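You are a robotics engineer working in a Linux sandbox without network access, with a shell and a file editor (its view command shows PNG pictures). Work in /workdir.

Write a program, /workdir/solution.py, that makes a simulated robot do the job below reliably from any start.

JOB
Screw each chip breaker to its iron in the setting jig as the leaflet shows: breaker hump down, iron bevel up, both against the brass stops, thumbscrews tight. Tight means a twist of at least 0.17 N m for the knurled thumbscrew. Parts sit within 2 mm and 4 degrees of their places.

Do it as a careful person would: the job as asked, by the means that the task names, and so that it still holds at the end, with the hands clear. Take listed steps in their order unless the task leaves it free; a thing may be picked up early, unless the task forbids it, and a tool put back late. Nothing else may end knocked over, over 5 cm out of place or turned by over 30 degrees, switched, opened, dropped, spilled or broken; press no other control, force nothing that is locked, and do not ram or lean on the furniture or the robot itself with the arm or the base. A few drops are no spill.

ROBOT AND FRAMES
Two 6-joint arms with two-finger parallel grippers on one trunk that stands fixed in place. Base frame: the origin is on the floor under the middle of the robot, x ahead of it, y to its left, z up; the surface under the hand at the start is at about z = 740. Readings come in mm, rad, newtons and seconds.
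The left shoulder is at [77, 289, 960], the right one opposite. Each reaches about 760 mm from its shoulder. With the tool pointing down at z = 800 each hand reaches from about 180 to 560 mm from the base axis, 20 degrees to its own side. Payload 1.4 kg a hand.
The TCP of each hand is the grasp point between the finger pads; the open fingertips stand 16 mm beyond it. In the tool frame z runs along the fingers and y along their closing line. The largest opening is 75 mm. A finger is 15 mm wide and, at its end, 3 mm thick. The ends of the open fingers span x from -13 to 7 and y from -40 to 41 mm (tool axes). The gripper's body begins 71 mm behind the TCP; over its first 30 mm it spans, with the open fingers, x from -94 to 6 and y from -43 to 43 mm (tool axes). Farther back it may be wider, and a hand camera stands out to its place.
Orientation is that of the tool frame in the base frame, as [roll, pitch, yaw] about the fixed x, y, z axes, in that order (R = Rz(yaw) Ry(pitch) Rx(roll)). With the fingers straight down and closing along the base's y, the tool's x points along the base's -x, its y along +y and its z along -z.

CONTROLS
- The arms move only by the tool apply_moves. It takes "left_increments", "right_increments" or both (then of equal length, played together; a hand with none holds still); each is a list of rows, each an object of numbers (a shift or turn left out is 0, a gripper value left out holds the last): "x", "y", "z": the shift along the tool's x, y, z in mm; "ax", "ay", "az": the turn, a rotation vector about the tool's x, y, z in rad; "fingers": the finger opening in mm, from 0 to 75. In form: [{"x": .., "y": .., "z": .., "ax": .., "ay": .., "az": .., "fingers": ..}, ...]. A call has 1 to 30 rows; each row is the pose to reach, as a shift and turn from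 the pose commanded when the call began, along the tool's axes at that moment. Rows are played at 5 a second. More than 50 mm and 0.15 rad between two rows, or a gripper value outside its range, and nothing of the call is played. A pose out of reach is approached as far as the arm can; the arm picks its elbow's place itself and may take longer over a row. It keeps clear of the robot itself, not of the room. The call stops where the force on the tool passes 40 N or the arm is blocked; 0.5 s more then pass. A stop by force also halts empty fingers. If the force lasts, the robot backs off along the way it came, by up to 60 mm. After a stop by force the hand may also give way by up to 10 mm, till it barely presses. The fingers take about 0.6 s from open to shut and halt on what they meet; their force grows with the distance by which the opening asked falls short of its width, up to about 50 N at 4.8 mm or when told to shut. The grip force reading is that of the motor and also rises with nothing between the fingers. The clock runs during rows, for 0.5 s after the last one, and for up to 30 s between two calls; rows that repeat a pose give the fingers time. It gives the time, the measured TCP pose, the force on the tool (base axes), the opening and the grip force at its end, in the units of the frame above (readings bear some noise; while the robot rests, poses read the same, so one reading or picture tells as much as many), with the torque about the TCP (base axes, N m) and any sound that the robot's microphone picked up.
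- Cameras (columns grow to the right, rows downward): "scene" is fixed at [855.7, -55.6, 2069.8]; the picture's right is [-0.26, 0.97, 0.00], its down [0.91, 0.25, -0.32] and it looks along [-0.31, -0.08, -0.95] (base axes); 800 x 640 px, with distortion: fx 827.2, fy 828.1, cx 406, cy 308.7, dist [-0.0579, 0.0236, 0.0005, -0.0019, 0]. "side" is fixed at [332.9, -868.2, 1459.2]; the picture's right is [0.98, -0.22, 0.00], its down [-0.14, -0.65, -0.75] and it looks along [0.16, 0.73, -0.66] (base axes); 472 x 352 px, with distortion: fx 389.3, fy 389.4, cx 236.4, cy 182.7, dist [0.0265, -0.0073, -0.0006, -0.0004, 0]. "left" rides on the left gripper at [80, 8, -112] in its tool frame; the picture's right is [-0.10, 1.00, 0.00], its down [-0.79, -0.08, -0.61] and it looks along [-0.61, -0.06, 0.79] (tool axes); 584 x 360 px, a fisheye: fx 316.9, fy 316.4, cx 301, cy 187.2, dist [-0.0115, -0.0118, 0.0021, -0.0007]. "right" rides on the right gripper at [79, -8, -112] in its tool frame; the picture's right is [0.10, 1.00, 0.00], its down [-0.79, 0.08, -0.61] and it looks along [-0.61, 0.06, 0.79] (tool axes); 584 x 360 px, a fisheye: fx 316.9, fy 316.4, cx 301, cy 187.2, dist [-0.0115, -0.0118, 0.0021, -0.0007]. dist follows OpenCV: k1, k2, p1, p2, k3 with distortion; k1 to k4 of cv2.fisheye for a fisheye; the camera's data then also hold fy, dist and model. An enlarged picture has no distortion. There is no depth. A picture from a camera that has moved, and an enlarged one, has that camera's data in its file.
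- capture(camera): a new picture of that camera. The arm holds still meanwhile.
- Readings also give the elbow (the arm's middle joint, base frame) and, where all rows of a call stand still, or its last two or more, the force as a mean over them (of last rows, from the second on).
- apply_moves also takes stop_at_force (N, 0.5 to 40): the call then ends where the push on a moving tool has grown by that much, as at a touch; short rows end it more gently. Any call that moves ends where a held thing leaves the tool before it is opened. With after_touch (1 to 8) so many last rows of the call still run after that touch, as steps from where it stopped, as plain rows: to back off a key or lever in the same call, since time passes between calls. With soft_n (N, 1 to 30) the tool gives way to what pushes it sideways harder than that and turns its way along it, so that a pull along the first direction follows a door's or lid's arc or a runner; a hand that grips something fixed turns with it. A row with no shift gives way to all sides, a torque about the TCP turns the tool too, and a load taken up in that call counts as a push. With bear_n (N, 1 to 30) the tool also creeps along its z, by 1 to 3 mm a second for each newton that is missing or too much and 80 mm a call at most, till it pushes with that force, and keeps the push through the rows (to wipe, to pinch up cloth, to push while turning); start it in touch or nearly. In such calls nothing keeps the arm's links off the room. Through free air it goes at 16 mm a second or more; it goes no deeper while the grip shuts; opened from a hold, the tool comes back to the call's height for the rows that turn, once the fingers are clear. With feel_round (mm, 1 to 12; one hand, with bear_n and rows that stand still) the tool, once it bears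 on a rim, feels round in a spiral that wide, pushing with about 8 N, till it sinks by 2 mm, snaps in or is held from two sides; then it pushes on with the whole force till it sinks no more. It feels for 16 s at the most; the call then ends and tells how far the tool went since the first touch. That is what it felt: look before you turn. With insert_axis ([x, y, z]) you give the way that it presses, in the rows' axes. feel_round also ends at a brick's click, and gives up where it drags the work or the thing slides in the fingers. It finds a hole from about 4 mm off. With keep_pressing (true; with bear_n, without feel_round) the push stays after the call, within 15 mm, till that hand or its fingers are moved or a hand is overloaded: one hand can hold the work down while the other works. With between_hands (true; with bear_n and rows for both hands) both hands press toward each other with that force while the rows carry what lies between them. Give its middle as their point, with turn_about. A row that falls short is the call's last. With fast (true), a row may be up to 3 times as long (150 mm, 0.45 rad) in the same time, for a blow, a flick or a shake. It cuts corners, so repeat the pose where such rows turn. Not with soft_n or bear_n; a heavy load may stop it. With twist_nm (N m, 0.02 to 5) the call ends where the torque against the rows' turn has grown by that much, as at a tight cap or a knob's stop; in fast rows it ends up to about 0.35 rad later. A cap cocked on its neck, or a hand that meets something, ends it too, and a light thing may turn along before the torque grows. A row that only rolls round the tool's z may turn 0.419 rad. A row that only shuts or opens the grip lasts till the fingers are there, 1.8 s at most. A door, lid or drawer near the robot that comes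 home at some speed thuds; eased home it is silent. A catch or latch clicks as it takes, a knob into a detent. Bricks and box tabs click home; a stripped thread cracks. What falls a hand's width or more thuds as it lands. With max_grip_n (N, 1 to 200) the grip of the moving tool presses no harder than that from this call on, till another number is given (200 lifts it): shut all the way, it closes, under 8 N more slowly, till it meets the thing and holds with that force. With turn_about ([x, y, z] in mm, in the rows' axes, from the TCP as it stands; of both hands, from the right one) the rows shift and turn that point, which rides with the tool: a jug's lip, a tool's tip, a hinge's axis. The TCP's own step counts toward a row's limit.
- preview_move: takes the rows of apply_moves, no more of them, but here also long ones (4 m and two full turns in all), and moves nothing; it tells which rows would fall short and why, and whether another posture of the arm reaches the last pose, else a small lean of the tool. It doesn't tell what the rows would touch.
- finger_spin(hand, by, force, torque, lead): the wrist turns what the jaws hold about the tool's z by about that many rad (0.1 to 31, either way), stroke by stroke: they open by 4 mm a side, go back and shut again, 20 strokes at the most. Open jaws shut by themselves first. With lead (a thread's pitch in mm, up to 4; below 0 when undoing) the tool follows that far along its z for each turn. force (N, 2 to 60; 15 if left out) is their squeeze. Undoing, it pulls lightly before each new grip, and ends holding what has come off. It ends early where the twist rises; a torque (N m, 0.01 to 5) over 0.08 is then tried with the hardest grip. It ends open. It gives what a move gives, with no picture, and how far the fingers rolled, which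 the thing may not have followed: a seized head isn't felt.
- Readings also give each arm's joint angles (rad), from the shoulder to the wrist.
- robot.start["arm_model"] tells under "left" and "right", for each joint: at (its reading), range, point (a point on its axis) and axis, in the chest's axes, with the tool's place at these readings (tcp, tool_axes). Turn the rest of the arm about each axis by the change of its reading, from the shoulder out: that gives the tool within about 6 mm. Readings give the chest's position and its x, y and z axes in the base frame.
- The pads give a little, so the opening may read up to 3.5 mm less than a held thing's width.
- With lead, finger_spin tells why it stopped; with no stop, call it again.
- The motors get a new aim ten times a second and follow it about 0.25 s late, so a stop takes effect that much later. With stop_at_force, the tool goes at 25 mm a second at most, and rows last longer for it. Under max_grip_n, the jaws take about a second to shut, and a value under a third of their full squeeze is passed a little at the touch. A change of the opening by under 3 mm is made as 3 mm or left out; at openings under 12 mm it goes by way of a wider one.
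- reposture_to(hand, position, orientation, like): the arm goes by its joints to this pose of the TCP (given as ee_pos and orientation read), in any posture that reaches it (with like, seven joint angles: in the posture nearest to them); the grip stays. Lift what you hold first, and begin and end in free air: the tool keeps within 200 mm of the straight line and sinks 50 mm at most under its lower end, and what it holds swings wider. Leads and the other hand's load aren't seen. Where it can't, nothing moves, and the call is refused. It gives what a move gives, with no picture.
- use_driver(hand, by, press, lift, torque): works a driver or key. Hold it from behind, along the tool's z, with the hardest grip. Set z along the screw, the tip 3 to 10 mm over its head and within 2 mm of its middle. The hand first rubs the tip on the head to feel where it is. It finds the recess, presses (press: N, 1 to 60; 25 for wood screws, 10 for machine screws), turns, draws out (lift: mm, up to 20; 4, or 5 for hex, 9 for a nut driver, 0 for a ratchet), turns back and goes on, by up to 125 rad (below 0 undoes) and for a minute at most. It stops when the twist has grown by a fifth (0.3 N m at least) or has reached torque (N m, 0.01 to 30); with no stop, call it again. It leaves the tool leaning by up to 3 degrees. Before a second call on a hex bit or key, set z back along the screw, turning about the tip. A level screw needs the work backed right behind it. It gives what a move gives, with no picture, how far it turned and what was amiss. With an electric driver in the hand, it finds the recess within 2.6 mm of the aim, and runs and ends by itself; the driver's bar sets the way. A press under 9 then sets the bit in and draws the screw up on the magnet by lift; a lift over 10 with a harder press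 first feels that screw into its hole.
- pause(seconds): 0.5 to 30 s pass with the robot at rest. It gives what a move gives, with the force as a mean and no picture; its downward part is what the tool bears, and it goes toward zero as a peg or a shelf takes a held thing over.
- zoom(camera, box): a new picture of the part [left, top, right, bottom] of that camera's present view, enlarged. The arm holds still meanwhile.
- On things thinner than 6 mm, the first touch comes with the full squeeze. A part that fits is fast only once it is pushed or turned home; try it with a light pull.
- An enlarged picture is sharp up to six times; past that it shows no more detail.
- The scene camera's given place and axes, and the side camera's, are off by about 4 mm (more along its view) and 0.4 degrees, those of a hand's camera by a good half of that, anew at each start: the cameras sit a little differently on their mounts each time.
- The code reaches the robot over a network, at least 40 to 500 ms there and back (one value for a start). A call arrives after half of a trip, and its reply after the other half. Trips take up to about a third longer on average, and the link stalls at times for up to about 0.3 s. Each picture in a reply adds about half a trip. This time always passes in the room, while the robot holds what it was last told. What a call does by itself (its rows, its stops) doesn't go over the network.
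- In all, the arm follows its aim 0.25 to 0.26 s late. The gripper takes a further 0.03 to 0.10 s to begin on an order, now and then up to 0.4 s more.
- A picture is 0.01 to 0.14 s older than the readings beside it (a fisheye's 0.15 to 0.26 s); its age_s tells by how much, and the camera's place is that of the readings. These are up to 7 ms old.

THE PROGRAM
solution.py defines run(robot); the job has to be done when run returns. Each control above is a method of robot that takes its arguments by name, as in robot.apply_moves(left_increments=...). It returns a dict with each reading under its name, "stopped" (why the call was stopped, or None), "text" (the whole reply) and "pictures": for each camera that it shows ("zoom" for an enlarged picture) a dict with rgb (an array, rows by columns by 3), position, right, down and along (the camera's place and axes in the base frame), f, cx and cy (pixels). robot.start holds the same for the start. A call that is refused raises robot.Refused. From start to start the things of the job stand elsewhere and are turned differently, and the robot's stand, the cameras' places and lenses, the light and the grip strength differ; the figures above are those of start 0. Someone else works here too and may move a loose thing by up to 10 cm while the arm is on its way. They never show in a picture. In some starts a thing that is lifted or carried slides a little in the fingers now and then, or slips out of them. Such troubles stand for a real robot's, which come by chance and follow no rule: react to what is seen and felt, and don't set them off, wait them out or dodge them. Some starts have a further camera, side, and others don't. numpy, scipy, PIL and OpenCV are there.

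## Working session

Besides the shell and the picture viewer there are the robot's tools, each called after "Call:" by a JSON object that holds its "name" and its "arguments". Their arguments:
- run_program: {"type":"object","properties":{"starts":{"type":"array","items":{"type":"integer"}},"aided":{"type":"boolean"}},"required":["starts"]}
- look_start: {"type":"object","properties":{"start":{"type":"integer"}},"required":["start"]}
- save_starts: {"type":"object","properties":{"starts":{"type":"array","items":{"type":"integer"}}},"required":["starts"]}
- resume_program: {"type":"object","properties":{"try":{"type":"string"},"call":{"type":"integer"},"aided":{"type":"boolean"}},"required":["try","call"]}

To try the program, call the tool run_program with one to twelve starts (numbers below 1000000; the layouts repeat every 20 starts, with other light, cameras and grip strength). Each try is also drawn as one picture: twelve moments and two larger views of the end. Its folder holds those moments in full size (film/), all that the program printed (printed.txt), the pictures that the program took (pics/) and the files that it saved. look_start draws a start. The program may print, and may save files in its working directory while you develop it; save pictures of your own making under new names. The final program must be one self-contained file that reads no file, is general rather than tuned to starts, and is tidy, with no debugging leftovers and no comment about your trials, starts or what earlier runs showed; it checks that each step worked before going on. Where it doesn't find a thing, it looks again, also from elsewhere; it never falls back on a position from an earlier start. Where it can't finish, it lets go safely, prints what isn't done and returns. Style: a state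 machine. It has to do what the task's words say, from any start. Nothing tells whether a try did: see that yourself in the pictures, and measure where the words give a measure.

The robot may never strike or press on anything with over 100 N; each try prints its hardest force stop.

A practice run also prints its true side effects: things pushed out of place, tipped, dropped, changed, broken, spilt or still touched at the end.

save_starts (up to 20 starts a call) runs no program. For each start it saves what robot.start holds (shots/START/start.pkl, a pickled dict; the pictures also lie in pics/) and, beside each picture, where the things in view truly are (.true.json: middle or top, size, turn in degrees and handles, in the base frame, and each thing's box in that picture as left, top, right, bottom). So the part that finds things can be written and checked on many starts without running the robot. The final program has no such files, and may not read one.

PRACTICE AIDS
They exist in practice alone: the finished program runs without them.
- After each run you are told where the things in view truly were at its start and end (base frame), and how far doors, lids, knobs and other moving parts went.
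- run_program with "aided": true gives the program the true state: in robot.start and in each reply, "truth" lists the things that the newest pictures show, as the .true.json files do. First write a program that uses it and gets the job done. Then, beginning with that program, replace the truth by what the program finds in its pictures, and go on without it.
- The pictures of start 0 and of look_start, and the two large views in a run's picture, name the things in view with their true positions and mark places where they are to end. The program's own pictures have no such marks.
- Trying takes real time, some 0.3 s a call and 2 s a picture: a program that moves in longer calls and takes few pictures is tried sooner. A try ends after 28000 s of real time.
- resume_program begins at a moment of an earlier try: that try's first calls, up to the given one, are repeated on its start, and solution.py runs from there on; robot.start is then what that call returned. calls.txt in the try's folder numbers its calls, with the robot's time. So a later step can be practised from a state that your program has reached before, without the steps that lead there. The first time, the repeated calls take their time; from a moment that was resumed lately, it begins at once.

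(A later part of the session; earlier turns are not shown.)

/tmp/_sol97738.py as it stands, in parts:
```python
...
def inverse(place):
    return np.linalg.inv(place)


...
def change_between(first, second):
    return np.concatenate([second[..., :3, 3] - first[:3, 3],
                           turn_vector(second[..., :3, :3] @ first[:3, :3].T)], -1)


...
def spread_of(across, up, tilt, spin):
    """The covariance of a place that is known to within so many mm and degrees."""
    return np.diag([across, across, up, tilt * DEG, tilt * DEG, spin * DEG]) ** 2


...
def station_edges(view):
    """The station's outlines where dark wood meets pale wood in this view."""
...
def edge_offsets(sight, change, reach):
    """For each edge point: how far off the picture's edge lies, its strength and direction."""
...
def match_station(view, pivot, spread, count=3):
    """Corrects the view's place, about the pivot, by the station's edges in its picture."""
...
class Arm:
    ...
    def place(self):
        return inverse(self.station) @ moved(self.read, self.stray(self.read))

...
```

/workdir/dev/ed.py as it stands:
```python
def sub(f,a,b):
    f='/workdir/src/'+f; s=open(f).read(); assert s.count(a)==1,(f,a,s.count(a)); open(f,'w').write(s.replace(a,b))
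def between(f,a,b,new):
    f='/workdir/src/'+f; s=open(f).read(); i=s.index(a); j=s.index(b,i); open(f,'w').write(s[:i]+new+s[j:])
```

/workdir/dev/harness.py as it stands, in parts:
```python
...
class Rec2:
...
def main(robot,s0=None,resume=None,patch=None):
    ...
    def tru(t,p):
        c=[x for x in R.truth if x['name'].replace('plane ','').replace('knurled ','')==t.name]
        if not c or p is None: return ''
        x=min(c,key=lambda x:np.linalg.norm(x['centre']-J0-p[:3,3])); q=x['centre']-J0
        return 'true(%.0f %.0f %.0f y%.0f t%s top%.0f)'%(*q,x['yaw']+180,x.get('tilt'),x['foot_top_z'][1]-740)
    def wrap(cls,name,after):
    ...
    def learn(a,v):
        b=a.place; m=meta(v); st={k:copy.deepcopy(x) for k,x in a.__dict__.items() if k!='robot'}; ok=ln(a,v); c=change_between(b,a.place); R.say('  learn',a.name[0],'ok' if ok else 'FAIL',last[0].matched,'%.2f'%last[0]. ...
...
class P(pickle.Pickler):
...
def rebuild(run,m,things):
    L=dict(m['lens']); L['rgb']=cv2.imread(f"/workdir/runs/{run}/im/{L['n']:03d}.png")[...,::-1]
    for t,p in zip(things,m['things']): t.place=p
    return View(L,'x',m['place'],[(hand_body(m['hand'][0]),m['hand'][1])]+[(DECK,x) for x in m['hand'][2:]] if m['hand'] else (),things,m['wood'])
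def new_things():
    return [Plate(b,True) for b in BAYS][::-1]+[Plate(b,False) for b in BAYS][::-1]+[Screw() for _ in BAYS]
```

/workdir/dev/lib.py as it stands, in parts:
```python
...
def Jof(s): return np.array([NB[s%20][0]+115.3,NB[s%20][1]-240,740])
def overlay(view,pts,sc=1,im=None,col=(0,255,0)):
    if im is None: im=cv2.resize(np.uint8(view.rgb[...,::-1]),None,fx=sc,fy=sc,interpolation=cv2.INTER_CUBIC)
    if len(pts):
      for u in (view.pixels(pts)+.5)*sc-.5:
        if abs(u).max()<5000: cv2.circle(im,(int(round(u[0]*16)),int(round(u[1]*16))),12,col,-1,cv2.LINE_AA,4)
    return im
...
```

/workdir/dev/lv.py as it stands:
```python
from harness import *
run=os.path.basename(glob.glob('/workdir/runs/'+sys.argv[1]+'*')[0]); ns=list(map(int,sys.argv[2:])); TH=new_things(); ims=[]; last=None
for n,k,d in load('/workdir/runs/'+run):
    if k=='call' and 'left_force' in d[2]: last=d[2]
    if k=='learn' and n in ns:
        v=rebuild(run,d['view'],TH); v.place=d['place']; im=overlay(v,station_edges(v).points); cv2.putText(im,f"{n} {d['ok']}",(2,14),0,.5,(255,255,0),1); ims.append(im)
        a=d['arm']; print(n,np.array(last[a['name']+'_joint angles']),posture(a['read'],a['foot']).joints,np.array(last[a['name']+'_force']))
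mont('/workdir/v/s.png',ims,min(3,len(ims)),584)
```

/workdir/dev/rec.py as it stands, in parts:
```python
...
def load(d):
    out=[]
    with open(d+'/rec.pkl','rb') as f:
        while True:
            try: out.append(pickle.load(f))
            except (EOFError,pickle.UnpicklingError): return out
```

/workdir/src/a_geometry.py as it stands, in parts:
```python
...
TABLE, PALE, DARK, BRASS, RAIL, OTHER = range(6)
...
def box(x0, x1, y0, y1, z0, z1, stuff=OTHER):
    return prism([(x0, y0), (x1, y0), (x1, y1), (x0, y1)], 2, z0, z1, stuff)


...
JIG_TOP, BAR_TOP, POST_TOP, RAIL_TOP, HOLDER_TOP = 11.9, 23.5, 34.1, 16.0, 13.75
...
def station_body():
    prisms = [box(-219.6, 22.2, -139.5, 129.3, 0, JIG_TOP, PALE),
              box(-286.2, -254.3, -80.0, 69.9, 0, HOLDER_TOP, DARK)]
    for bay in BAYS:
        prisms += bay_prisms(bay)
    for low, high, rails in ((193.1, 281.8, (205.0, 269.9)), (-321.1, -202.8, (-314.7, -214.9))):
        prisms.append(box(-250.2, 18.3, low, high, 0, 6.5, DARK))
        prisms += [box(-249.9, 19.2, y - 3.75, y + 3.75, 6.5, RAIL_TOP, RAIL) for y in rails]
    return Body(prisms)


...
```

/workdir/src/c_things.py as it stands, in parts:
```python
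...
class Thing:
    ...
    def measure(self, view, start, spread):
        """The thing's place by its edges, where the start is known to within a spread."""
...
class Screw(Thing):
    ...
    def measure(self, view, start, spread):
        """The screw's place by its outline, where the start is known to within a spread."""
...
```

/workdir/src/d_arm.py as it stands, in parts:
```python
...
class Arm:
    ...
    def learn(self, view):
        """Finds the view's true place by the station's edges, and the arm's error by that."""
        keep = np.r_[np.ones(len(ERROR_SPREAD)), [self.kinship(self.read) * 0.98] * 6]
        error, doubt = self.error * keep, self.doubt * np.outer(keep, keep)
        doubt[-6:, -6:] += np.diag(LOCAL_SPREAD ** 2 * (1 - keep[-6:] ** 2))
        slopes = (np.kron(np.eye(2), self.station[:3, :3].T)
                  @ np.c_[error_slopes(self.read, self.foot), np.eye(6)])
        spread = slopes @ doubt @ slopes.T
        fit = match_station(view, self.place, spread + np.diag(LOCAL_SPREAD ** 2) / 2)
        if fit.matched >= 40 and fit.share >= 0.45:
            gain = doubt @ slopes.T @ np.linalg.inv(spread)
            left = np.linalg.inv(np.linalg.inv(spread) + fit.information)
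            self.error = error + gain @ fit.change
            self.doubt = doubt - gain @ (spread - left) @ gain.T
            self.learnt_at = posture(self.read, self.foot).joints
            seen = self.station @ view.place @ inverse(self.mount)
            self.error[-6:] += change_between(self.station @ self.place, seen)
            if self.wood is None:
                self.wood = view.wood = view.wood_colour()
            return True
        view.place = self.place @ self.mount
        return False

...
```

```bash
cd /workdir; rm -rf runs/034_*; dev/sm 035 | sed 's/<[0-9]* [^>]*held[^>]*>//g; s/the [a-z]* arm didn.t get there: stopped in row/row/g'
```

```text
035_start102 30:wBr 65:nBl 98:DmBl 116:mBr 153:mIr 187:wIr 221:nIr 253:nIr 294:Sr 329:T 419:Sr 456:T 546:Sl 582:T END troubles 0 moves 11 tight 3 real 1621 cpu 50 t=1472 learnfail 1
035_start104 29:wBr <43 stopped in row 3 (right hand): t> [43 carry row 3 (right hand): the he] 45:search 52:wBr 90:DnBl 107:nBr 144:DmBl [156 drag the medium chip breaker didn't follow the fingers] 158:search 165:DmBl 183:mBr 223:wIr 258:mIr 289:mIr 321:DnIr 335:nIr 368:nIr <380 stopped in row 3 (right hand): t> [380 carry row 3 (right hand): the he] 382:search 389:nIr 424:search 435:Sr 471:T 598:Sr 635:T 757:Sr <773 stopped in row 3 (right hand): t> [773 carry row 3 (right hand): the he] 775:search 784:Sr 820:Sr 857:T END troubles 4 moves 20 tight 3 real 2011 cpu 89 t=1703 learnfail 0
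035_start105 29:wBr 62:nBr 98:mBr 135:mIr 167:wIr 203:nIr 233:nIr 270:Sr 307:T 394:Sr 438:Sr 472:T [478 reach_screw the thumbscrew doesn't stand in its hole] 488:Sr 523:T 612:PSr 629:search 637:Sr 674:T END troubles 1 moves 14 tight 3 real 1627 cpu 78 t=1377 learnfail 1
035_start106 29:wBr 66:nBr 104:DmBl 121:mBr 153:search 157:mIr 190:wIr <205 stopped in row 10 (right hand): > [205 carry row 10 (right hand): the h] 207:search 213:wIr 249:nIr 281:nIr 330:Sr 369:T [399 leave_screw the thumbscrew hasn't come tight] 401:T [439 leave_screw the thumbscrew hasn't come tight] 441:T 602:Sr 637:T 741:Sr [750 grasp the thumbscrew isn't in the fingers: they are 32.5 mm apart] 752:search 760:Sr 796:T [937 turn_screw the thumbscrew isn't between the fingers] 939:T END troubles 5 moves 16 tight 3 real 2077 cpu 80 t=1683 learnfail 1
035_start108 29:wBr 62:nBr 96:mBr 135:wIr 171:mIr 206:mIr 237:nIr 272:nIr 308:Sr 342:T 435:Sr 472:T 560:Sr 596:T END troubles 0 moves 12 tight 3 real 1365 cpu 68 t=1172 learnfail 0
035_start109 30:wBr 67:nBr 102:DmBl 119:mBr 158:mIr 195:wIr 228:nIr 259:nIr 297:Sl 334:T 423:Sr 467:T 556:Sr 598:Sr 641:Sr 675:T END troubles 0 moves 13 tight 3 real 1499 cpu 58 t=1255 learnfail 4
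035_start110 28:wBr 65:nBr 101:DmBl 118:mBr 156:mIr 192:wIr 226:DnIr 240:nIr 273:nIr 309:search 331:Sr 368:T 484:Sr 517:T 611:Sr <623 stopped in row 3 (right hand): t> [623 grasp row 3 (right hand): the he] 625:search 633:Sr 675:Sr 712:T END troubles 1 moves 16 tight 3 real 1532 cpu 67 t=1307 learnfail 0
035_start111 27:search 33:wBr 67:nBr 105:DmBl 122:mBr 158:mIr 195:wIr 230:nIr 263:nIr 299:Sr 335:T 425:Sr 463:T 550:Sr [557 grasp the right arm can't reach that far] 563:Sr 600:T END troubles 1 moves 12 tight 3 real 1503 cpu 56 t=1272 learnfail 0
035_start113 26:search 33:wBr 67:nBl 103:mBl 143:mIr 171:mIr 208:wIr 245:nIr 277:nIr 317:Sr 354:T 442:Sl 478:T 575:Sr 608:T END troubles 0 moves 11 tight 3 real 1481 cpu 55 t=1303 learnfail 0
035_start114 31:wBr 69:nBl 101:mBl 139:mIr <150 stopped in row 5 (right hand): t> [150 grasp row 5 (right hand): the he] 152:search 158:wIr 191:mIr <201 stopped in row 1 (right hand): t> [201 grasp the medium iron isn't in the fingers: they are 58.1 mm apart] 203:search 209:mIr 246:nIr 280:nIr [290 grasp the narrow iron isn't in the fingers: they are 0.0 mm apart] 292:search 310:nIr [320 grasp the narrow iron isn't in the fingers: they are 0.0 mm apart] 322:search 331:nIr [334 grasp the narrow iron has moved] 336:search 345:nIr [348 grasp the narrow iron has moved] 350:search 359:search 367:search 376:search 384:search 392:search 404:search 419:Sr 455:T 542:Sr 584:T 646:T 678:T 695:T 708:T END troubles 16 moves 27 tight 2 real 1438 cpu 113 t=1252 learnfail 4
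```

```bash
cd /workdir; dev/lg 035_start114 246 352 "learn . ok\|CHOOSE$\|PRINT\|RECOVER" | cut -c1-150 | head -60
```

```text
[246 386]   sighting narrow I near (-45.8 -270.9 19.0 y90.5 t0.1@-86) r1.00 true(-45 -271 17 y91 t0 top19)
[246 386] GRASP narrow I r c5.2 (-46 -269 27 yaw-90 lean10 cant-0) -> (-240.0 -235.0 19.0 y90.0 t0.0@0) grasp
[249 389]   sighting narrow I near (-46.1 -271.0 19.0 y90.5 t0.0@-93) r1.00 true(-45 -271 17 y91 t0 top19)
[255 396]   grip 40.2
[258 399]   measure narrow I (-49.1 -271.1 43.6 y90.5 t0.3@-88) r0.93 d [-1.1 -0.4  0.2] [ 0.4 -0.   0.1] true(-48 -272 41 y91 t0 top43)
[258 399] CARRY
[263 405]   measure narrow I (-240.3 -233.9 43.4 y89.8 t0.3@-132) r0.98 d [-0.1 -0.1  0. ] [-0.1 -0.  -0. ] true(-238 -235 40 y90 t0 top42)
[268 410]   measure narrow I (-239.9 -233.8 29.9 y90.3 t0.2@-88) r0.98 d [-0.  0.  0.] [-0.1 -0.   0. ] true(-238 -235 26 y90 t0 top28)
[268 410] SET_DOWN
[276 420]   sighting narrow I near (-240.7 -236.3 19.2 y90.0 t0.0@-143) r1.00 true(-238 -237 17 y90 t0 top19)
[276 420] APPROACH narrow I r c2.2 (-241 -282 27 yaw90 lean10 cant-0) -> (-79.4 80.0 29.5 y0.0 t0.0@0) grasp
[280 429]   sighting narrow I near (-238.9 -237.9 11.7 y90.6 t1.2@117) r0.76 true(-238 -237 17 y90 t0 top19)
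[280 429] GRASP narrow I r c3.0 (-239 -281 23 yaw91 lean-1 cant-1) -> (-79.4 80.0 29.5 y0.0 t0.0@0) grasp
[283 437]   sighting narrow I near (-238.6 -237.1 10.5 y90.4 t1.0@105) r0.66 true(-238 -237 17 y90 t0 top19)
[290 446]   grip 0.0
[290 446] TROUBLE grasp the narrow iron isn't in the fingers: they are 0.0 mm apart
[292 450] SEARCH
[295 458]   sighting narrow I near (-237.7 -236.5 19.0 y90.3 t0.0@-90) r1.00 true(-238 -237 17 y90 t0 top19)
[295 458] APPROACH narrow I r c2.3 (-237 -282 27 yaw90 lean10 cant-0) -> (-79.4 80.0 29.5 y0.0 t0.0@0) grasp
[298 465]   sighting narrow I near (-239.3 -237.1 10.2 y90.5 t1.3@144) r0.67 true(-238 -237 17 y90 t0 top19)
[298 465] APPROACH narrow I r c8.2 (-240 -192 18 yaw90 lean-1 cant-1) -> (-240.0 -235.0 19.0 y90.0 t0.0@0) grasp
[301 474]   sighting narrow I near (-238.4 -236.5 18.9 y90.3 t0.0@159) r0.96 true(-238 -237 17 y90 t0 top19)
[301 474] APPROACH narrow I r c2.4 (-238 -282 27 yaw90 lean10 cant-0) -> (-79.4 80.0 29.5 y0.0 t0.0@0) grasp
[304 477]   sighting narrow I near (-238.9 -237.5 11.0 y90.5 t0.9@104) r0.72 true(-238 -237 17 y90 t0 top19)
[304 477] APPROACH narrow I r c8.4 (-239 -190 18 yaw90 lean-11 cant-0) -> (-240.0 -235.0 19.0 y90.0 t0.0@0) grasp
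[307 486]   sighting narrow I near (-238.4 -236.8 19.0 y90.2 t0.0@161) r0.97 true(-238 -237 17 y90 t0 top19)
[307 486] APPROACH narrow I r c2.3 (-238 -283 27 yaw90 lean10 cant-0) -> (-79.4 80.0 29.5 y0.0 t0.0@0) grasp
[310 489]   sighting narrow I near (-239.0 -237.8 11.2 y90.6 t1.5@135) r0.71 true(-238 -237 17 y90 t0 top19)
[310 489] GRASP narrow I r c3.5 (-239 -281 23 yaw91 lean-1 cant-1) -> (-79.4 80.0 29.5 y0.0 t0.0@0) grasp
[313 497]   sighting narrow I near (-238.7 -237.1 10.1 y90.4 t1.2@129) r0.65 true(-238 -237 17 y90 t0 top19)
[320 506]   grip 0.0
[320 506] TROUBLE grasp the narrow iron isn't in the fingers: they are 0.0 mm apart
[322 510] SEARCH
[325 518]   sighting narrow I near (-237.7 -236.5 19.0 y90.3 t0.0@-89) r1.00 true(-238 -237 17 y90 t0 top19)
[325 518] APPROACH narrow I r c2.3 (-237 -282 27 yaw90 lean10 cant0) -> (-79.4 80.0 29.5 y0.0 t0.0@0) grasp
[328 525]   sighting narrow I near (-239.5 -236.9 10.0 y90.5 t1.4@152) r0.65 true(-238 -237 17 y90 t0 top19)
[328 525] APPROACH narrow I r c8.3 (-240 -235 24 yaw90 lean9 cant-1) -> (-79.4 80.0 29.5 y0.0 t0.0@0) grasp
[331 533]   sighting narrow I near (-239.4 -237.7 10.7 y90.4 t1.5@149) r0.69 true(-238 -237 17 y90 t0 top19)
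[331 533] GRASP narrow I r c8.3 (-240 -235 25 yaw90 lean9 cant-1) -> (-79.4 80.0 29.5 y0.0 t0.0@0) grasp
[334 536]   sighting narrow I near (-238.8 -236.5 9.1 y90.6 t0.8@122) r0.58 true(-238 -237 17 y90 t0 top19)
[334 536]   sighting narrow I any (-238.8 -236.5 9.1 y90.6 t0.8@116) r0.58 true(-238 -237 17 y90 t0 top19)
[334 536] TROUBLE grasp the narrow iron has moved
[336 540] SEARCH
[339 548]   sighting narrow I near (-237.7 -236.6 19.0 y90.3 t0.0@-90) r1.00 true(-238 -237 17 y90 t0 top19)
[339 548] APPROACH narrow I r c2.5 (-237 -278 27 yaw90 lean10 cant-0) -> (-79.4 80.0 29.5 y0.0 t0.0@0) grasp
[342 555]   sighting narrow I near (-239.4 -236.8 9.8 y90.5 t1.3@150) r0.64 true(-238 -237 17 y90 t0 top19)
[342 555] APPROACH narrow I r c8.3 (-240 -234 24 yaw90 lean9 cant-1) -> (-79.4 80.0 29.5 y0.0 t0.0@0) grasp
[345 563]   sighting narrow I near (-239.3 -238.5 11.6 y90.3 t1.0@152) r0.73 true(-238 -237 17 y90 t0 top19)
[345 563] GRASP narrow I r c8.3 (-240 -236 26 yaw90 lean10 cant-1) -> (-79.4 80.0 29.5 y0.0 t0.0@0) grasp
[348 566]   sighting narrow I near (-238.6 -237.0 9.6 y90.7 t0.7@100) r0.61 true(-238 -237 17 y90 t0 top19)
[348 566]   sighting narrow I any (-238.6 -237.0 9.7 y90.7 t0.7@103) r0.61 true(-238 -237 17 y90 t0 top19)
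[348 566] TROUBLE grasp the narrow iron has moved
[350 570] SEARCH
```

```bash
cd /workdir; dev/lg 035_start114 262 310 "CHOOSE$" | grep learn | cut -c1-150; cd dev; python3 lv.py 035_start114 280 283 > /dev/null && echo ok
```

```text
[263 405]   learn r ok 158 0.56 [-0.8  1.1  1.5] [ 0.5  0.1 -0.2] (-239 -232 50 yaw-90 lean10 cant0)
[268 410]   learn r ok 149 0.55 [-0.3  1.7  0.1] [0.2 0.1 0.1] (-239 -232 37 yaw-90 lean10 cant-0)
[276 420]   learn r ok 155 0.55 [-0.2 -0.9  0.5] [-0.  -0.  -0.3] (-239 -233 46 yaw-90 lean10 cant-0)
[280 429]   learn r ok 173 0.51 [ 0.4  0.3 -7.5] [-0.5  0.5  0.4] (-239 -282 49 yaw90 lean10 cant0)
[283 437]   learn r ok 189 0.63 [ 0.   0.1 -3.3] [ 0.2 -0.1 -0. ] (-239 -279 34 yaw91 lean-1 cant-1)
[298 465]   learn r ok 209 0.58 [-0.4 -0.2 -2.7] [0.1 0.1 0. ] (-237 -282 54 yaw90 lean10 cant-0)
[301 474]   learn r ok 219 0.71 [0.4 0.5 2.8] [ 0.5 -0.2 -0.2] (-237 -190 51 yaw91 lean-0 cant-1)
[304 477]   learn r ok 173 0.51 [ 0.1 -0.1 -5.9] [-0.4  0.4  0.3] (-239 -284 50 yaw90 lean9 cant0)
[307 486]   learn r ok 195 0.69 [0.3 0.7 2.1] [-0.  -0.4 -0.1] (-240 -187 51 yaw91 lean-10 cant-0)
[310 489]   learn r ok 180 0.52 [ 0.3 -0.6 -5.4] [-0.2  0.4  0.1] (-238 -285 51 yaw90 lean9 cant0)
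ok
```

View /workdir/v/s.png

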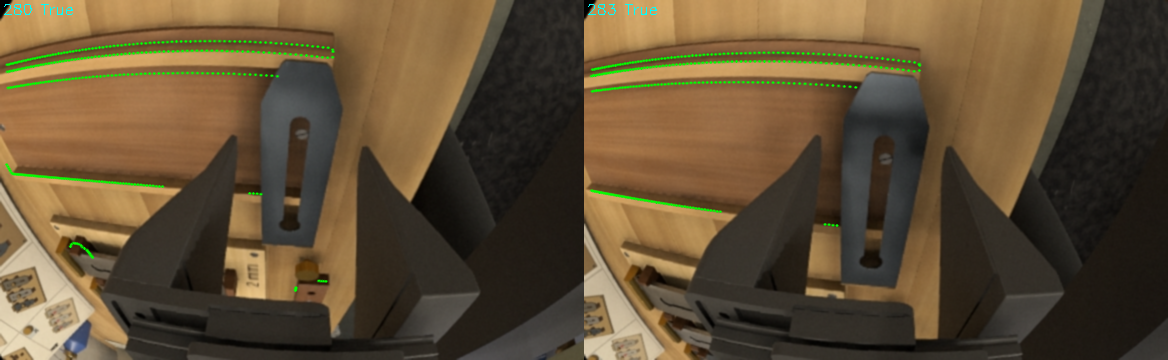

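```bash
cd /workdir/dev; cat > t21.py <<'EOF'
# residuals of the station's edges over recorded views
from harness import *
import collections
TH=new_things(); res=collections.defaultdict(list); P,A,F1,F2,OW=STATION_EDGES; key={tuple(np.round(p,2)):i for i,p in enumerate(P)}; shares=[]
for d_ in sorted(glob.glob('/workdir/runs/035_*'))[int(sys.argv[1])::2]:
    run=os.path.basename(d_)
    for j,(n,k,d) in enumerate(x for x in load(d_) if x[1]=='learn'):
        if j%2 or not d['ok']: continue
        v=rebuild(run,d['view'],TH); v.place=d['place']; fit=match_station(v,v.place,spread_of(3,3,.6,.6),0); shares.append(fit.share); e=station_edges(v)
        if len(e.points)<4: continue
        s=Sight(v,v.brightness,e,lambda c:inverse(v.place)); off,st,ac=edge_offsets(s,np.zeros(6),8)
        sc=np.linalg.norm(e.points-v.place[:3,3],axis=1)/v.lens['f']
        for p,o,t,c,r in zip(e.points,off,st,sc,e.rising):
            i=key[tuple(np.round(p,2))]; a=abs(A[i]).argmax(); res[(OW[i],'xyz'[a],*np.delete(p,a).round(1) if abs(A[i]).max()>.99 else (0,0))].append((o*c if t>4 else np.nan,abs(o)<.8 and t>4,r[(abs(r)*(1,1,.01)).argmax()]>0))
pickle.dump((dict(res),shares),open('/tmp/res%s.pkl'%sys.argv[1],'wb'))
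EOF
cat > t21b.py <<'EOF'
import pickle,numpy as np
a,s=pickle.load(open('/tmp/res0.pkl','rb')); b,s2=pickle.load(open('/tmp/res1.pkl','rb')); print('share',np.percentile(s+s2,(5,25,50,75)).round(2))
for k in sorted(set(a)|set(b)):
    r=np.array(a.get(k,[])+b.get(k,[]),float)
    if len(r)>700 and (r[:,1].mean()<.45 or abs(np.nanmedian(r[:,0]))>.45): print(*k,'n',len(r),'hit %.2f'%r[:,1].mean(),'none %.2f'%np.isnan(r[:,0]).mean(),'off',np.nanpercentile(r[:,0],(25,50,75)).round(1),'+' if r[:,2].mean()>.5 else '-')
EOF
(python3 t21.py 0 & python3 t21.py 1; wait); python3 t21b.py
```

```text
  File "/workdir/dev/t21.py", line 14
    i=key[tuple(np.round(p,2))]; a=abs(A[i]).argmax(); res[(OW[i],'xyz'[a],*np.delete(p,a).round(1) if abs(A[i]).max()>.99 else (0,0))].append((o*c if t>4 else np.nan,abs(o)<.8 and t>4,r[(abs(r)*(1,1,.01)).argmax()]>0))
                                                                                                    ^^
SyntaxError: invalid syntax
  File "/workdir/dev/t21.py", line 14
    i=key[tuple(np.round(p,2))]; a=abs(A[i]).argmax(); res[(OW[i],'xyz'[a],*np.delete(p,a).round(1) if abs(A[i]).max()>.99 else (0,0))].append((o*c if t>4 else np.nan,abs(o)<.8 and t>4,r[(abs(r)*(1,1,.01)).argmax()]>0))
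                                                                                                    ^^
SyntaxError: invalid syntax
Traceback (most recent call last):
  File "/workdir/dev/t21b.py", line 2, in <module>
    a,s=pickle.load(open('/tmp/res0.pkl','rb')); b,s2=pickle.load(open('/tmp/res1.pkl','rb')); print('share',np.percentile(s+s2,(5,25,50,75)).round(2))
                    ~~~~^^^^^^^^^^^^^^^^^^^^^^
FileNotFoundError: [Errno 2] No such file or directory: '/tmp/res0.pkl'
```

```bash
cd /workdir/dev; sed -i 's/\*np.delete(p,a).round(1) if abs(A\[i\]).max()>.99 else (0,0))/*(np.delete(p,a).round(1) if abs(A[i]).max()>.99 else (0,0)))/' t21.py; (python3 t21.py 0 & python3 t21.py 1; wait); python3 t21b.py
```

```text
share [0.56 0.63 0.69 0.77]
33 x 201.2 6.5 n 12910 hit 0.05 none 0.06 off [0.3 3.5 7.3] +
33 x 208.8 6.5 n 760 hit 0.29 none 0.10 off [0.1 2.5 2.9] -
34 x 266.2 6.5 n 9966 hit 0.04 none 0.15 off [2.9 7.3 8. ] +
35 x -321.1 0.0 n 2395 hit 0.21 none 0.09 off [-2.1  0.   0.8] -
36 x -318.4 6.5 n 2344 hit 0.48 none 0.01 off [0.2 0.6 3.7] +
36 x -311.0 6.5 n 5750 hit 0.06 none 0.20 off [6.2 7.2 8. ] -
37 x -218.6 6.5 n 1989 hit 0.42 none 0.34 off [-0.   0.1  2.1] +
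37 x -211.2 6.5 n 9431 hit 0.11 none 0.05 off [1.8 4.7 7. ] -
```

```bash
cd /workdir/dev; cat > /tmp/rk.py <<'EOF'
import sys; sys.path.insert(0,'/workdir/dev')
from harness import *
TH=new_things(); ims=[]
for run,want in (('035_start114',(301,)),('035_start109',(30,33)),('035_start110',(156,159))):
  for n,k,d in load('/workdir/runs/'+run):
    if k=='learn' and n in want:
        v=rebuild(run,d['view'],TH); v.place=d['place']; im=cv2.resize(v.lens['rgb'][...,::-1],None,fx=2,fy=2,interpolation=cv2.INTER_CUBIC)
        for i in range(32,38):
            m=(STATION_EDGES[4]==i); P=STATION_EDGES[0][m]; P=P[(np.floor(P[:,0]/12)%3==0)]
            for z,col in((0,(255,0,0)),(6.5,(0,0,255)),(16,(0,255,0))): overlay(v,P[abs(P[:,2]-z)<.1],2,im,col)
        ims.append(im[:460,100:900]); break
cv2.imwrite('/workdir/v/s.png',np.hstack(ims[:2]))
EOF
python3 /tmp/rk.py && echo ok
```

```text
ok
```

View /workdir/v/s.png

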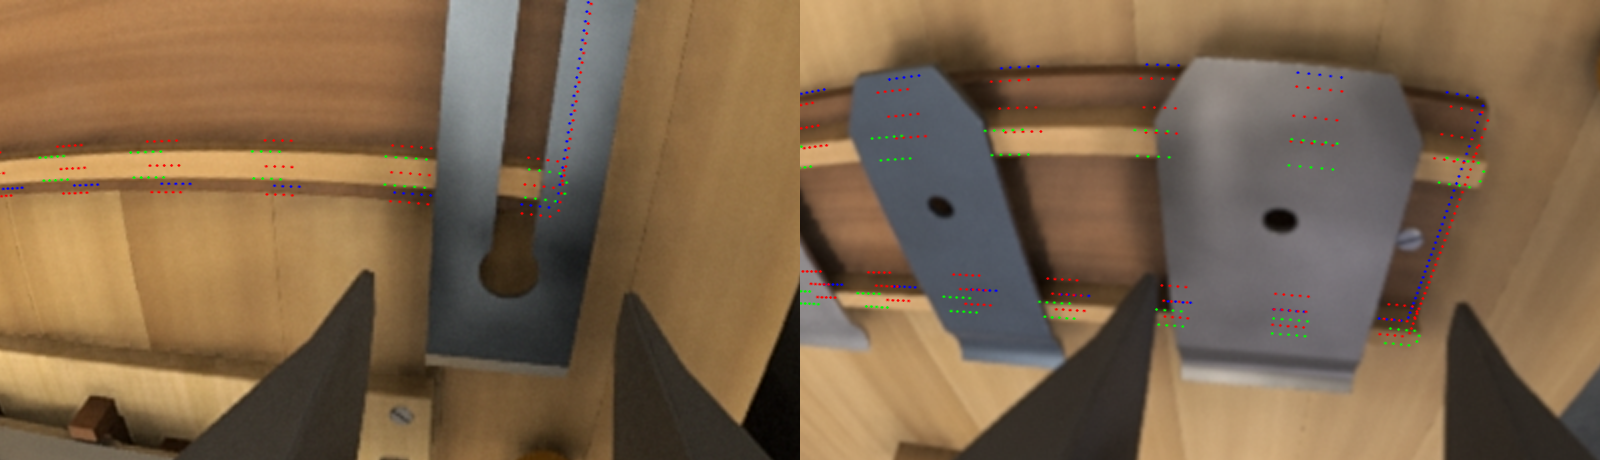

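```bash
cd /workdir/dev; cat > e1.py <<'EOF'
from ed import *
sub('a_geometry.py','''        prisms += [box(-249.9, 19.2, y - 3.75, y + 3.75, 6.5, RAIL_TOP, RAIL) for y in rails]
''','''        for y in rails:
            prisms.append(box(-249.9, 19.2, y - 3.75, y + 3.75, 6.5, RAIL_TOP - 0.1, DARK))
            prisms.append(box(-249.9, 19.2, y - 3.75, y + 3.75, RAIL_TOP - 0.1, RAIL_TOP, RAIL))
''')
sub('a_geometry.py','(-321.1, -202.8,','(-326.8, -202.8,')
EOF
python3 e1.py; (python3 t21.py 0 & python3 t21.py 1; wait); sed -i 's/len(r)>700 and (r\[:,1\].mean()<.45 or abs(np.nanmedian(r\[:,0\]))>.45)/len(r)>700 and (k[0]>31 or r[:,1].mean()<.45 or abs(np.nanmedian(r[:,0]))>.45)/' t21b.py; python3 t21b.py
```

```text
share [0.76 0.86 0.91 0.95]
32 x 193.1 0.0 n 14682 hit 0.90 none 0.00 off [-0.5 -0.2 -0. ] -
32 x 193.1 6.5 n 740 hit 0.93 none 0.01 off [-0.2 -0.1  0.1] -
32 y -250.2 6.5 n 738 hit 0.89 none 0.00 off [-0.4 -0.1  0.1] -
32 y 18.3 6.5 n 2454 hit 0.89 none 0.00 off [-0.2 -0.   0.1] +
34 x 201.2 15.9 n 9388 hit 0.95 none 0.01 off [-0.4 -0.2 -0.1] +
34 x 208.8 16.0 n 8915 hit 0.98 none 0.01 off [-0.1  0.   0.1] -
36 x 266.2 15.9 n 5960 hit 0.98 none 0.00 off [-0.1 -0.   0. ] +
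37 x -326.8 0.0 n 2378 hit 0.85 none 0.01 off [-0.2 -0.1 -0. ] -
37 x -202.8 0.0 n 10438 hit 0.77 none 0.00 off [-0.5 -0.2  0. ] +
37 y -250.2 0.0 n 1119 hit 0.97 none 0.00 off [-0.2 -0.   0. ] -
37 y -250.2 6.5 n 1099 hit 0.93 none 0.01 off [-0.1  0.   0.1] -
37 y 18.3 6.5 n 4141 hit 0.86 none 0.01 off [-0.1  0.   0.2] +
39 x -318.4 15.9 n 2314 hit 0.87 none 0.01 off [-0.3 -0.2 -0.1] +
39 x -311.0 15.9 n 3671 hit 0.97 none 0.00 off [-0.1 -0.1  0. ] -
39 x -311.0 16.0 n 2103 hit 0.92 none 0.03 off [-0.1 -0.   0. ] -
41 x -218.6 15.9 n 2014 hit 0.64 none 0.07 off [-1.3 -0.1  0. ] +
41 x -218.6 16.0 n 6693 hit 1.00 none 0.00 off [-0.1  0.   0.1] +
41 x -211.2 15.9 n 7216 hit 0.98 none 0.00 off [-0.3 -0.1 -0.1] -
```

```bash
cd /workdir/dev; cat > t22.py <<'EOF'
# replay the arms' learning over recorded runs; plate sightings against the truth
from harness import *
TH=new_things(); out=[]
for d_ in sorted(glob.glob('/workdir/runs/'+sys.argv[2]+'*'))[int(sys.argv[1])::2]:
    run=os.path.basename(d_); arms={}; J=Jof(int(run.split('start')[1])); truth=None; v=None
    for n,k,d in load(d_):
        if k=='call': truth=d[2].get('truth') or truth
        if k=='learn':
            st=d['arm']; a=arms.get(st['name'])
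            if a is None: a=arms[st['name']]=Arm.__new__(Arm); a.__dict__.update(st)
            a.read=st['read']; v=rebuild(run,d['view'],TH); v.place=a.place@a.mount; b=a.place; fits=[]; ms=match_station
            import lib
            def ms2(*x): fits.append(ms(*x)); return fits[-1]
            lib.match_station=ms2; ok=a.learn(v); lib.match_station=ms; c=change_between(b,a.place); vn=n
            out.append(('L',run,n,ok,fits[0].matched,fits[0].share,np.linalg.norm(c[:3]),np.linalg.norm(c[3:])/DEG))
        if k=='sighting' and d['thing']<6 and d['near'] is not None and d['view']['hand'] and d['result'][1]>.6 and truth and n==vn:
            t=TH[d['thing']]; x=[x for x in truth if x['name'].replace('plane ','')==t.name]
            if x:
                p,r=t.measure(v,d['result'][0],spread_of(3,3,.3,2)); q=x[0]['centre']-J
                out.append(('P',run,n,*(p[:3,3]-q)[:2],p[2,3]-(x[0]['foot_top_z'][1]-740)-(0 if t.is_iron else .5),*(d['result'][0][:3,3]-q)[:2],d['result'][0][2,3]-(x[0]['foot_top_z'][1]-740)-(0 if t.is_iron else .5)))
pickle.dump(out,open('/tmp/rep%s.pkl'%sys.argv[1],'wb'))
EOF
cat > t22b.py <<'EOF'
import pickle,numpy as np
np.set_printoptions(precision=2,suppress=True,linewidth=150)
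o=sum((pickle.load(open(f'/tmp/rep{i}.pkl','rb')) for i in (0,1)),[]); L=[x for x in o if x[0]=='L']; P=np.array([x[3:] for x in o if x[0]=='P'])
print(len(L),'share',np.percentile([x[5] for x in L],(0,1,5,25,50)),'matched',np.percentile([x[4] for x in L],(0,1,5,25,50)))
for x in L:
    if x[5]<.66 or not x[3]: print(x[1][4:],x[2],x[3],x[4],'%.2f d%.1f %.1f'%x[5:],end='; ')
print(); print('new',np.percentile(abs(P[:,:3]-np.median(P[:,:3],0)),(50,90,99,100),axis=0).T,'\nold',np.percentile(abs(P[:,3:]-np.median(P[:,3:],0)),(50,90,99,100),axis=0).T)
EOF
(python3 t22.py 0 035 & python3 t22.py 1 035; wait); python3 t22b.py
```

```text
977 share [0.55 0.71 0.79 0.86 0.92] matched [ 28.    40.52  84.   162.   282.  ]
start105 423 True 164 0.65 d0.5 0.3; start105 432 True 145 0.55 d0.6 0.9; start110 702 False 33 0.62 d0.0 0.0; start109 623 False 32 0.78 d0.0 0.0; start109 632 False 38 0.61 d0.0 0.0; start109 683 False 30 0.81 d0.0 0.0; start109 704 False 29 0.81 d0.0 0.0; start109 731 False 28 0.80 d0.0 0.0; start114 614 False 30 0.83 d0.0 0.0; start114 641 False 31 0.76 d0.0 0.0; start114 675 False 39 0.75 d0.0 0.0; start114 703 False 38 0.84 d0.0 0.0; 
new [[0.58 1.42 2.22 2.53]
 [0.46 1.51 2.41 2.67]
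 [0.48 1.2  7.66 9.39]] 
old [[ 0.47  1.32  3.33  6.35]
 [ 0.37  0.81  1.57  2.38]
 [ 0.21  0.72  9.26 10.03]]
```

```bash
cd /workdir/dev; python3 - <<'EOF'
import pickle,numpy as np
o=sum((pickle.load(open(f'/tmp/rep{i}.pkl','rb')) for i in (0,1)),[]); P=[x for x in o if x[0]=='P']; m=np.median([x[3:] for x in P],0); L={(x[1],x[2]):x for x in o if x[0]=='L'}; print(m.round(1))
for x in P:
    e=np.array(x[3:])-m
    if abs(e[:3]).max()>2.2: print(x[1][4:],x[2],e.round(1),L[x[1:3]][4],'%.2f d%.1f'%L[x[1:3]][5:7])
EOF
```

```text
[-0.5 -0.1  0.4 -0.4 -0.1  0. ]
start105 101 [-1.  -2.4  1.2 -0.3 -1.3  0.3] 132 0.88 d1.7
start105 236 [-2.4 -2.5  1.2  1.3 -1.5 -0.2] 292 0.96 d1.6
start108 99 [-1.1 -2.2  1.1 -0.8 -1.3  0.4] 118 0.82 d0.9
start108 202 [ 1.4 -2.7 -5.4  1.4 -2.  -5.5] 252 0.93 d0.3
start108 206 [ 0.6 -0.8 -7.4 -0.2 -0.3 -5.3] 486 0.96 d1.1
start108 209 [ 0.9 -1.1 -8.1 -0.6 -0.4 -5.3] 463 0.96 d1.0
start108 275 [-2.5 -1.7  1.4  0.4 -0.4 -0.1] 286 0.97 d1.4
start110 68 [-1.5 -2.3  1.1  0.  -1.4  0.3] 183 0.91 d1.6
start110 121 [-1.8 -2.2  1.6  0.2 -1.   0.4] 245 0.95 d1.7
start113 36 [ 1.4 -2.3  1.3  1.  -1.2  0.7] 171 0.90 d0.9
start104 110 [ 1.4 -2.3  1.   1.5 -1.5  0.7] 245 0.99 d0.5
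start106 213 [  0.6   0.6  -9.4   0.5   0.3 -10. ] 287 0.91 d2.0
start106 216 [ 0.5  0.4 -9.2  0.3 -0.6 -9.9] 248 0.88 d1.6
start109 122 [-1.8 -2.4  1.3 -1.4 -1.4  0.8] 207 0.90 d1.0
start114 276 [-2.4  1.6  1.2 -2.   0.8  0.2] 285 1.00 d1.2
```

```bash
cd /workdir/dev; cat > e1.py <<'EOF'
from ed import *
sub('d_arm.py','if fit.matched >= 40 and fit.share >= 0.45:','if fit.share >= 0.55 and fit.matched * fit.share ** 2 >= 15:')
EOF
python3 e1.py; cd ..; dev/lg 035_start106 362 602 "learn . ok\|CHOOSE$\|PRINT\|RECOVER\|grip\|TEXT" | sed 's/ lean.*cant-*[0-9]*)//; s/STOPPED stopped in/ST/' | cut -c1-125 | head -48
```

```text
[369 568]   sighting screw near (-76.2 79.9 37.7 y-0.3 t1.2@0) r0.85 true(-76 80 34 y196 t0 top43)
[369 568] REACH_SCREW
[373 577]   sighting screw near (-75.1 80.1 37.4 y0.0 t0.7@112) r0.84 true(-76 80 34 y196 t0 top43)
[381 597]   stroke 0.00 (-75 81 50 yaw-24 T [-0.24  0.5   0.17] F [7. 3. 6.] true(-75 80 34 y82 t1 top43)
[388 609] ST row 4 (right hand): the torque grew by the amount asked; the commanded pose is 
[388 609]   stroke 0.31 (-77 78 49 yaw77 T [ 0.   -0.05 -0.03] F [-7. -3. -0.] true(-75 80 34 y68 t0 top43)
[394 618] ST row 4 (right hand): the torque grew by the amount asked; the commanded pose is 
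[394 618]   stroke 0.35 (-77 78 49 yaw76 T [ 0.14 -0.13  0.09] F [-4. -3.  0.] true(-75 81 34 y57 t0 top43)
[395 619] LEAVE_SCREW
[399 622]   sighting screw near (-75.6 80.5 37.7 y0.2 t0.7@-69) r0.87 true(-75 80 34 y57 t0 top43)
[399 622] TROUBLE leave_screw the thumbscrew hasn't come tight
[401 626] REACH_SCREW
[405 631]   sighting screw near (-75.1 80.7 37.6 y-0.1 t1.0@92) r0.84 true(-75 80 34 y57 t0 top43)
[413 650]   stroke 0.38 (-77 82 49 yaw-17 T [-0.1  -0.11  0.1 ] F [-5. -3.  4.] true(-75 80 34 y304 t0 top42)
[420 670]   stroke 0.70 (-78 82 49 yaw-17 T [-0.21  0.32  0.19] F [4. 2. 9.] true(-75 80 34 y192 t1 top42)
[427 688] ST row 19 (right hand): the torque grew by the amount asked; the commanded pose is
[427 688]   stroke 1.01 (-78 82 50 yaw-8 T [-0.02  0.02 -0.09] F [-4. -2.  1.] true(-75 80 33 y90 t1 top42)
[434 700] ST row 4 (right hand): the torque grew by the amount asked; the commanded pose is 
[434 700]   stroke 1.30 (-78 79 49 yaw81 T [ 0.01  0.12 -0.05] F [3. 2. 2.] true(-75 81 33 y75 t0 top42)
[435 702] LEAVE_SCREW
[439 704]   sighting screw near (-75.4 80.2 37.1 y0.2 t1.1@-142) r0.87 true(-75 80 33 y75 t0 top42)
[439 704] TROUBLE leave_screw the thumbscrew hasn't come tight
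[441 708] REACH_SCREW
[445 714]   sighting screw near (-75.7 80.9 37.2 y-0.2 t1.5@-31) r0.86 true(-75 80 33 y75 t0 top42)
[453 731] ST row 14 (right hand): the torque grew by the amount asked; the commanded pose is
[453 731]   stroke 1.34 (-78 78 49 yaw70 T [-0.01 -0.01 -0.02] F [-5. -2. -1.] true(-75 80 33 y43 t0 top42)
[460 742]   stroke 1.43 (-79 77 48 yaw79 T [-0.14  0.26  0.06] F [ 4.  0. 10.] true(-75 80 33 y19 t0 top41)
[467 760]   stroke 1.49 (-79 82 48 yaw-10 T [-0.21  0.28  0.15] F [4. 2. 8.] true(-75 80 33 y268 t0 top41)
[476 781]   stroke 1.80 (-79 82 48 yaw-10 T [-0.04  0.02  0.13] F [-6. -3.  9.] true(-75 80 32 y157 t0 top41)
[482 795] ST row 13 (right hand): the torque grew by the amount asked; the commanded pose is
[482 795]   stroke 2.11 (-79 77 48 yaw75 T [0.   0.11 0.03] F [-6. -3.  1.] true(-75 81 32 y129 t0 top41)
[489 806]   stroke 2.19 (-78 76 47 yaw80 T [ 0.01 -0.16  0.04] F [1. 1. 9.] true(-75 80 32 y107 t0 top41)
[496 818] ST row 13 (right hand): the torque grew by the amount asked; the commanded pose is
[496 818]   stroke 2.25 (-79 78 49 yaw75 T [-0.06  0.06  0.05] F [-6. -4. -0.] true(-75 80 33 y81 t0 top41)
[504 829]   stroke 2.32 (-78 76 47 yaw79 T [-0.1   0.    0.07] F [-3. -2.  9.] true(-75 80 32 y59 t0 top41)
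[511 841] ST row 12 (right hand): the torque grew by the amount asked; the commanded pose is
[511 841]   stroke 2.39 (-79 77 48 yaw77 T [ 0.01 -0.04 -0.04] F [-6. -2.  1.] true(-75 80 32 y33 t0 top41)
[518 852]   stroke 2.46 (-78 76 47 yaw79 T [-0.06  0.01  0.01] F [-6. -2.  8.] true(-75 80 32 y11 t0 top40)
[525 864] ST row 12 (right hand): the torque grew by the amount asked; the commanded pose is
[525 864]   stroke 2.52 (-79 77 48 yaw77 T [0.02 0.09 0.04] F [-6. -4.  0.] true(-75 80 32 y346 t0 top41)
[534 876]   stroke 2.60 (-78 76 47 yaw80 T [-0.14  0.06  0.01] F [ 2.  0. 11.] true(-75 80 32 y324 t0 top40)
[540 887] ST row 12 (right hand): the torque grew by the amount asked; the commanded pose is
[540 887]   stroke 2.66 (-78 77 48 yaw77 T [-0.02  0.09 -0.01] F [-6. -2.  1.] true(-75 80 32 y302 t0 top40)
[547 898]   stroke 2.73 (-78 77 47 yaw80 T [-0.15  0.02  0.03] F [ 1.  1. 10.] true(-75 80 32 y279 t0 top40)
[553 909] ST row 12 (right hand): the torque grew by the amount asked; the commanded pose is
[553 909]   stroke 2.79 (-78 77 48 yaw77 T [-0.02  0.06  0.01] F [-5. -2. -0.] true(-75 80 32 y254 t0 top40)
[561 920]   stroke 2.86 (-78 77 47 yaw79 T [-0.04 -0.03  0.02] F [2. 1. 9.] true(-75 80 31 y232 t0 top40)
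[568 932] ST row 12 (right hand): the torque grew by the amount asked; the commanded pose is
```

```bash
cd /workdir; F='s/ lean.*cant-*[0-9]*)//; s/STOPPED stopped in/ST/; s/(right hand): the torque.*//'; dev/lg 035_start106 568 602 "learn . ok\|CHOOSE$\|PRINT\|RECOVER\|grip\|TEXT" | sed "$F" | cut -c1-125 | head -14; echo; dev/lg 035_start106 905 1040 "learn . ok\|CHOOSE$\|PRINT\|RECOVER\|TEXT\|grip 2[12]\|measure" | sed "$F" | cut -c1-125 | tail -34
```

```text
[568 932] ST row 12 
[568 932]   stroke 2.93 (-78 77 48 yaw76 T [0.03 0.1  0.01] F [-5. -3.  0.] true(-75 80 31 y209 t0 top40)
[575 944]   stroke 3.00 (-78 76 47 yaw80 T [-0.07 -0.07  0.11] F [ 2.  0. 12.] true(-75 80 31 y187 t0 top40)
[582 954] ST row 4 
[582 954]   stroke 3.06 (-77 77 49 yaw98 T [-0.03 -0.01 -0.06] F [-7. -4. -1.] true(-75 80 32 y183 t0 top40)
[591 966] ST row 6 
[591 966]   stroke 3.08 (-78 77 49 yaw94 T [-0.01  0.18  0.  ] F [-5. -2.  1.] true(-75 80 31 y173 t0 top40)
[592 968] LEAVE_SCREW
[596 971]   sighting screw near (-75.4 79.4 35.8 y0.2 t0.8@173) r0.87 true(-75 80 31 y173 t0 top40)
[596 971] APPROACH screw r c0.0 (-271 -112 23 yaw20 -> (-75.4 0.0 38.0 y0.0 t0.0@0) grasp
[602 979]   sighting screw near (-272.6 -111.8 12.5 y-9.5 t0.4@-107) r0.82 true(-272 -112 9 y33 t0 top17)
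[602 979] GRASP screw r c0.0 (-272 -111 24 yaw20 -> (-75.4 0.0 38.0 y0.0 t0.0@0) grasp

[932 1523] ST row 10 
[932 1523]   stroke 2.39 (-75 -86 49 yaw10 T [-0.08 -0.04 -0.06] F [-3.  1.  4.] true(-76 -88 32 y274 t0 top41)
[937 1531]   grip 19.2
[937 1531] TROUBLE turn_screw the thumbscrew isn't between the fingers
[939 1534] REACH_SCREW
[945 1542]   sighting screw near (-75.9 -87.7 36.0 y0.2 t2.4@-136) r0.79 true(-76 -88 32 y274 t0 top40)
[955 1562] ST row 8 
[955 1562]   stroke 2.52 (-86 -92 49 yaw29 T [-0.13  0.19 -0.04] F [0. 1. 2.] true(-75 -88 32 y238 t0 top40)
[962 1572]   stroke 2.62 (-77 -88 47 yaw42 T [-0.05  0.32  0.12] F [ 0.  0. 13.] true(-76 -88 32 y212 t0 top40)
[967 1580]   grip 20.5
[969 1587]   stroke 2.69 (-73 -90 47 yaw-37 T [-0.05  0.05  0.1 ] F [-1. -1. 14.] true(-76 -88 31 y112 t0 top40)
[976 1598]   grip 20.8
[978 1602] ST row 7 
[978 1602]   stroke 2.97 (-73 -84 49 yaw36 T [-0.17 -0.04 -0.12] F [-0.  1.  5.] true(-75 -88 31 y84 t0 top40)
[983 1610]   grip 20.8
[985 1612]   stroke 3.05 (-74 -85 47 yaw42 T [-0.17 -0.12  0.07] F [-3.  4. 15.] true(-75 -88 31 y62 t0 top40)
[990 1620]   grip 19.8
[992 1622] ST row 3 
[992 1622]   stroke 3.11 (-74 -82 50 yaw60 T [-0.03 -0.15 -0.11] F [-2.  1.  4.] true(-75 -88 31 y56 t0 top40)
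[997 1628]   grip 20.5
[999 1632]   stroke 3.13 (-74 -85 47 yaw42 T [0.2  0.06 0.23] F [-3.  2. 15.] true(-75 -88 31 y34 t0 top40)
[1006 1640]   grip 20.5
[1008 1642] ST row 3 
[1008 1642]   stroke 3.19 (-73 -82 50 yaw59 T [-0.07 -0.16 -0.1 ] F [-4.  1.  4.] true(-75 -88 31 y28 t0 top40)
[1015 1653]   stroke 3.20 (-76 -87 47 yaw42 T [0.11 0.5  0.14] F [-3.  2. 16.] true(-75 -88 31 y5 t0 top40)
[1020 1660]   grip 20.1
[1022 1662] ST row 3 
[1022 1662]   stroke 3.27 (-73 -81 50 yaw61 T [-0.05 -0.1  -0.2 ] F [-5.  0.  2.] true(-75 -88 31 y1 t0 top40)
[1029 1671] ST row 3 
[1029 1671]   stroke 3.28 (-74 -83 50 yaw55 T [-0.14 -0.15 -0.16] F [-2.  1.  3.] true(-75 -88 31 y351 t0 top40)
[1030 1673] LEAVE_SCREW
[1034 1676]   sighting screw near (-75.9 -88.5 35.4 y0.2 t1.7@145) r0.80 true(-75 -88 31 y351 t0 top40)
[1034 1676] CHECK_JIG
[1038 1683] END troubles 5 moves 16 tight 3 real 2077 cpu 80
```

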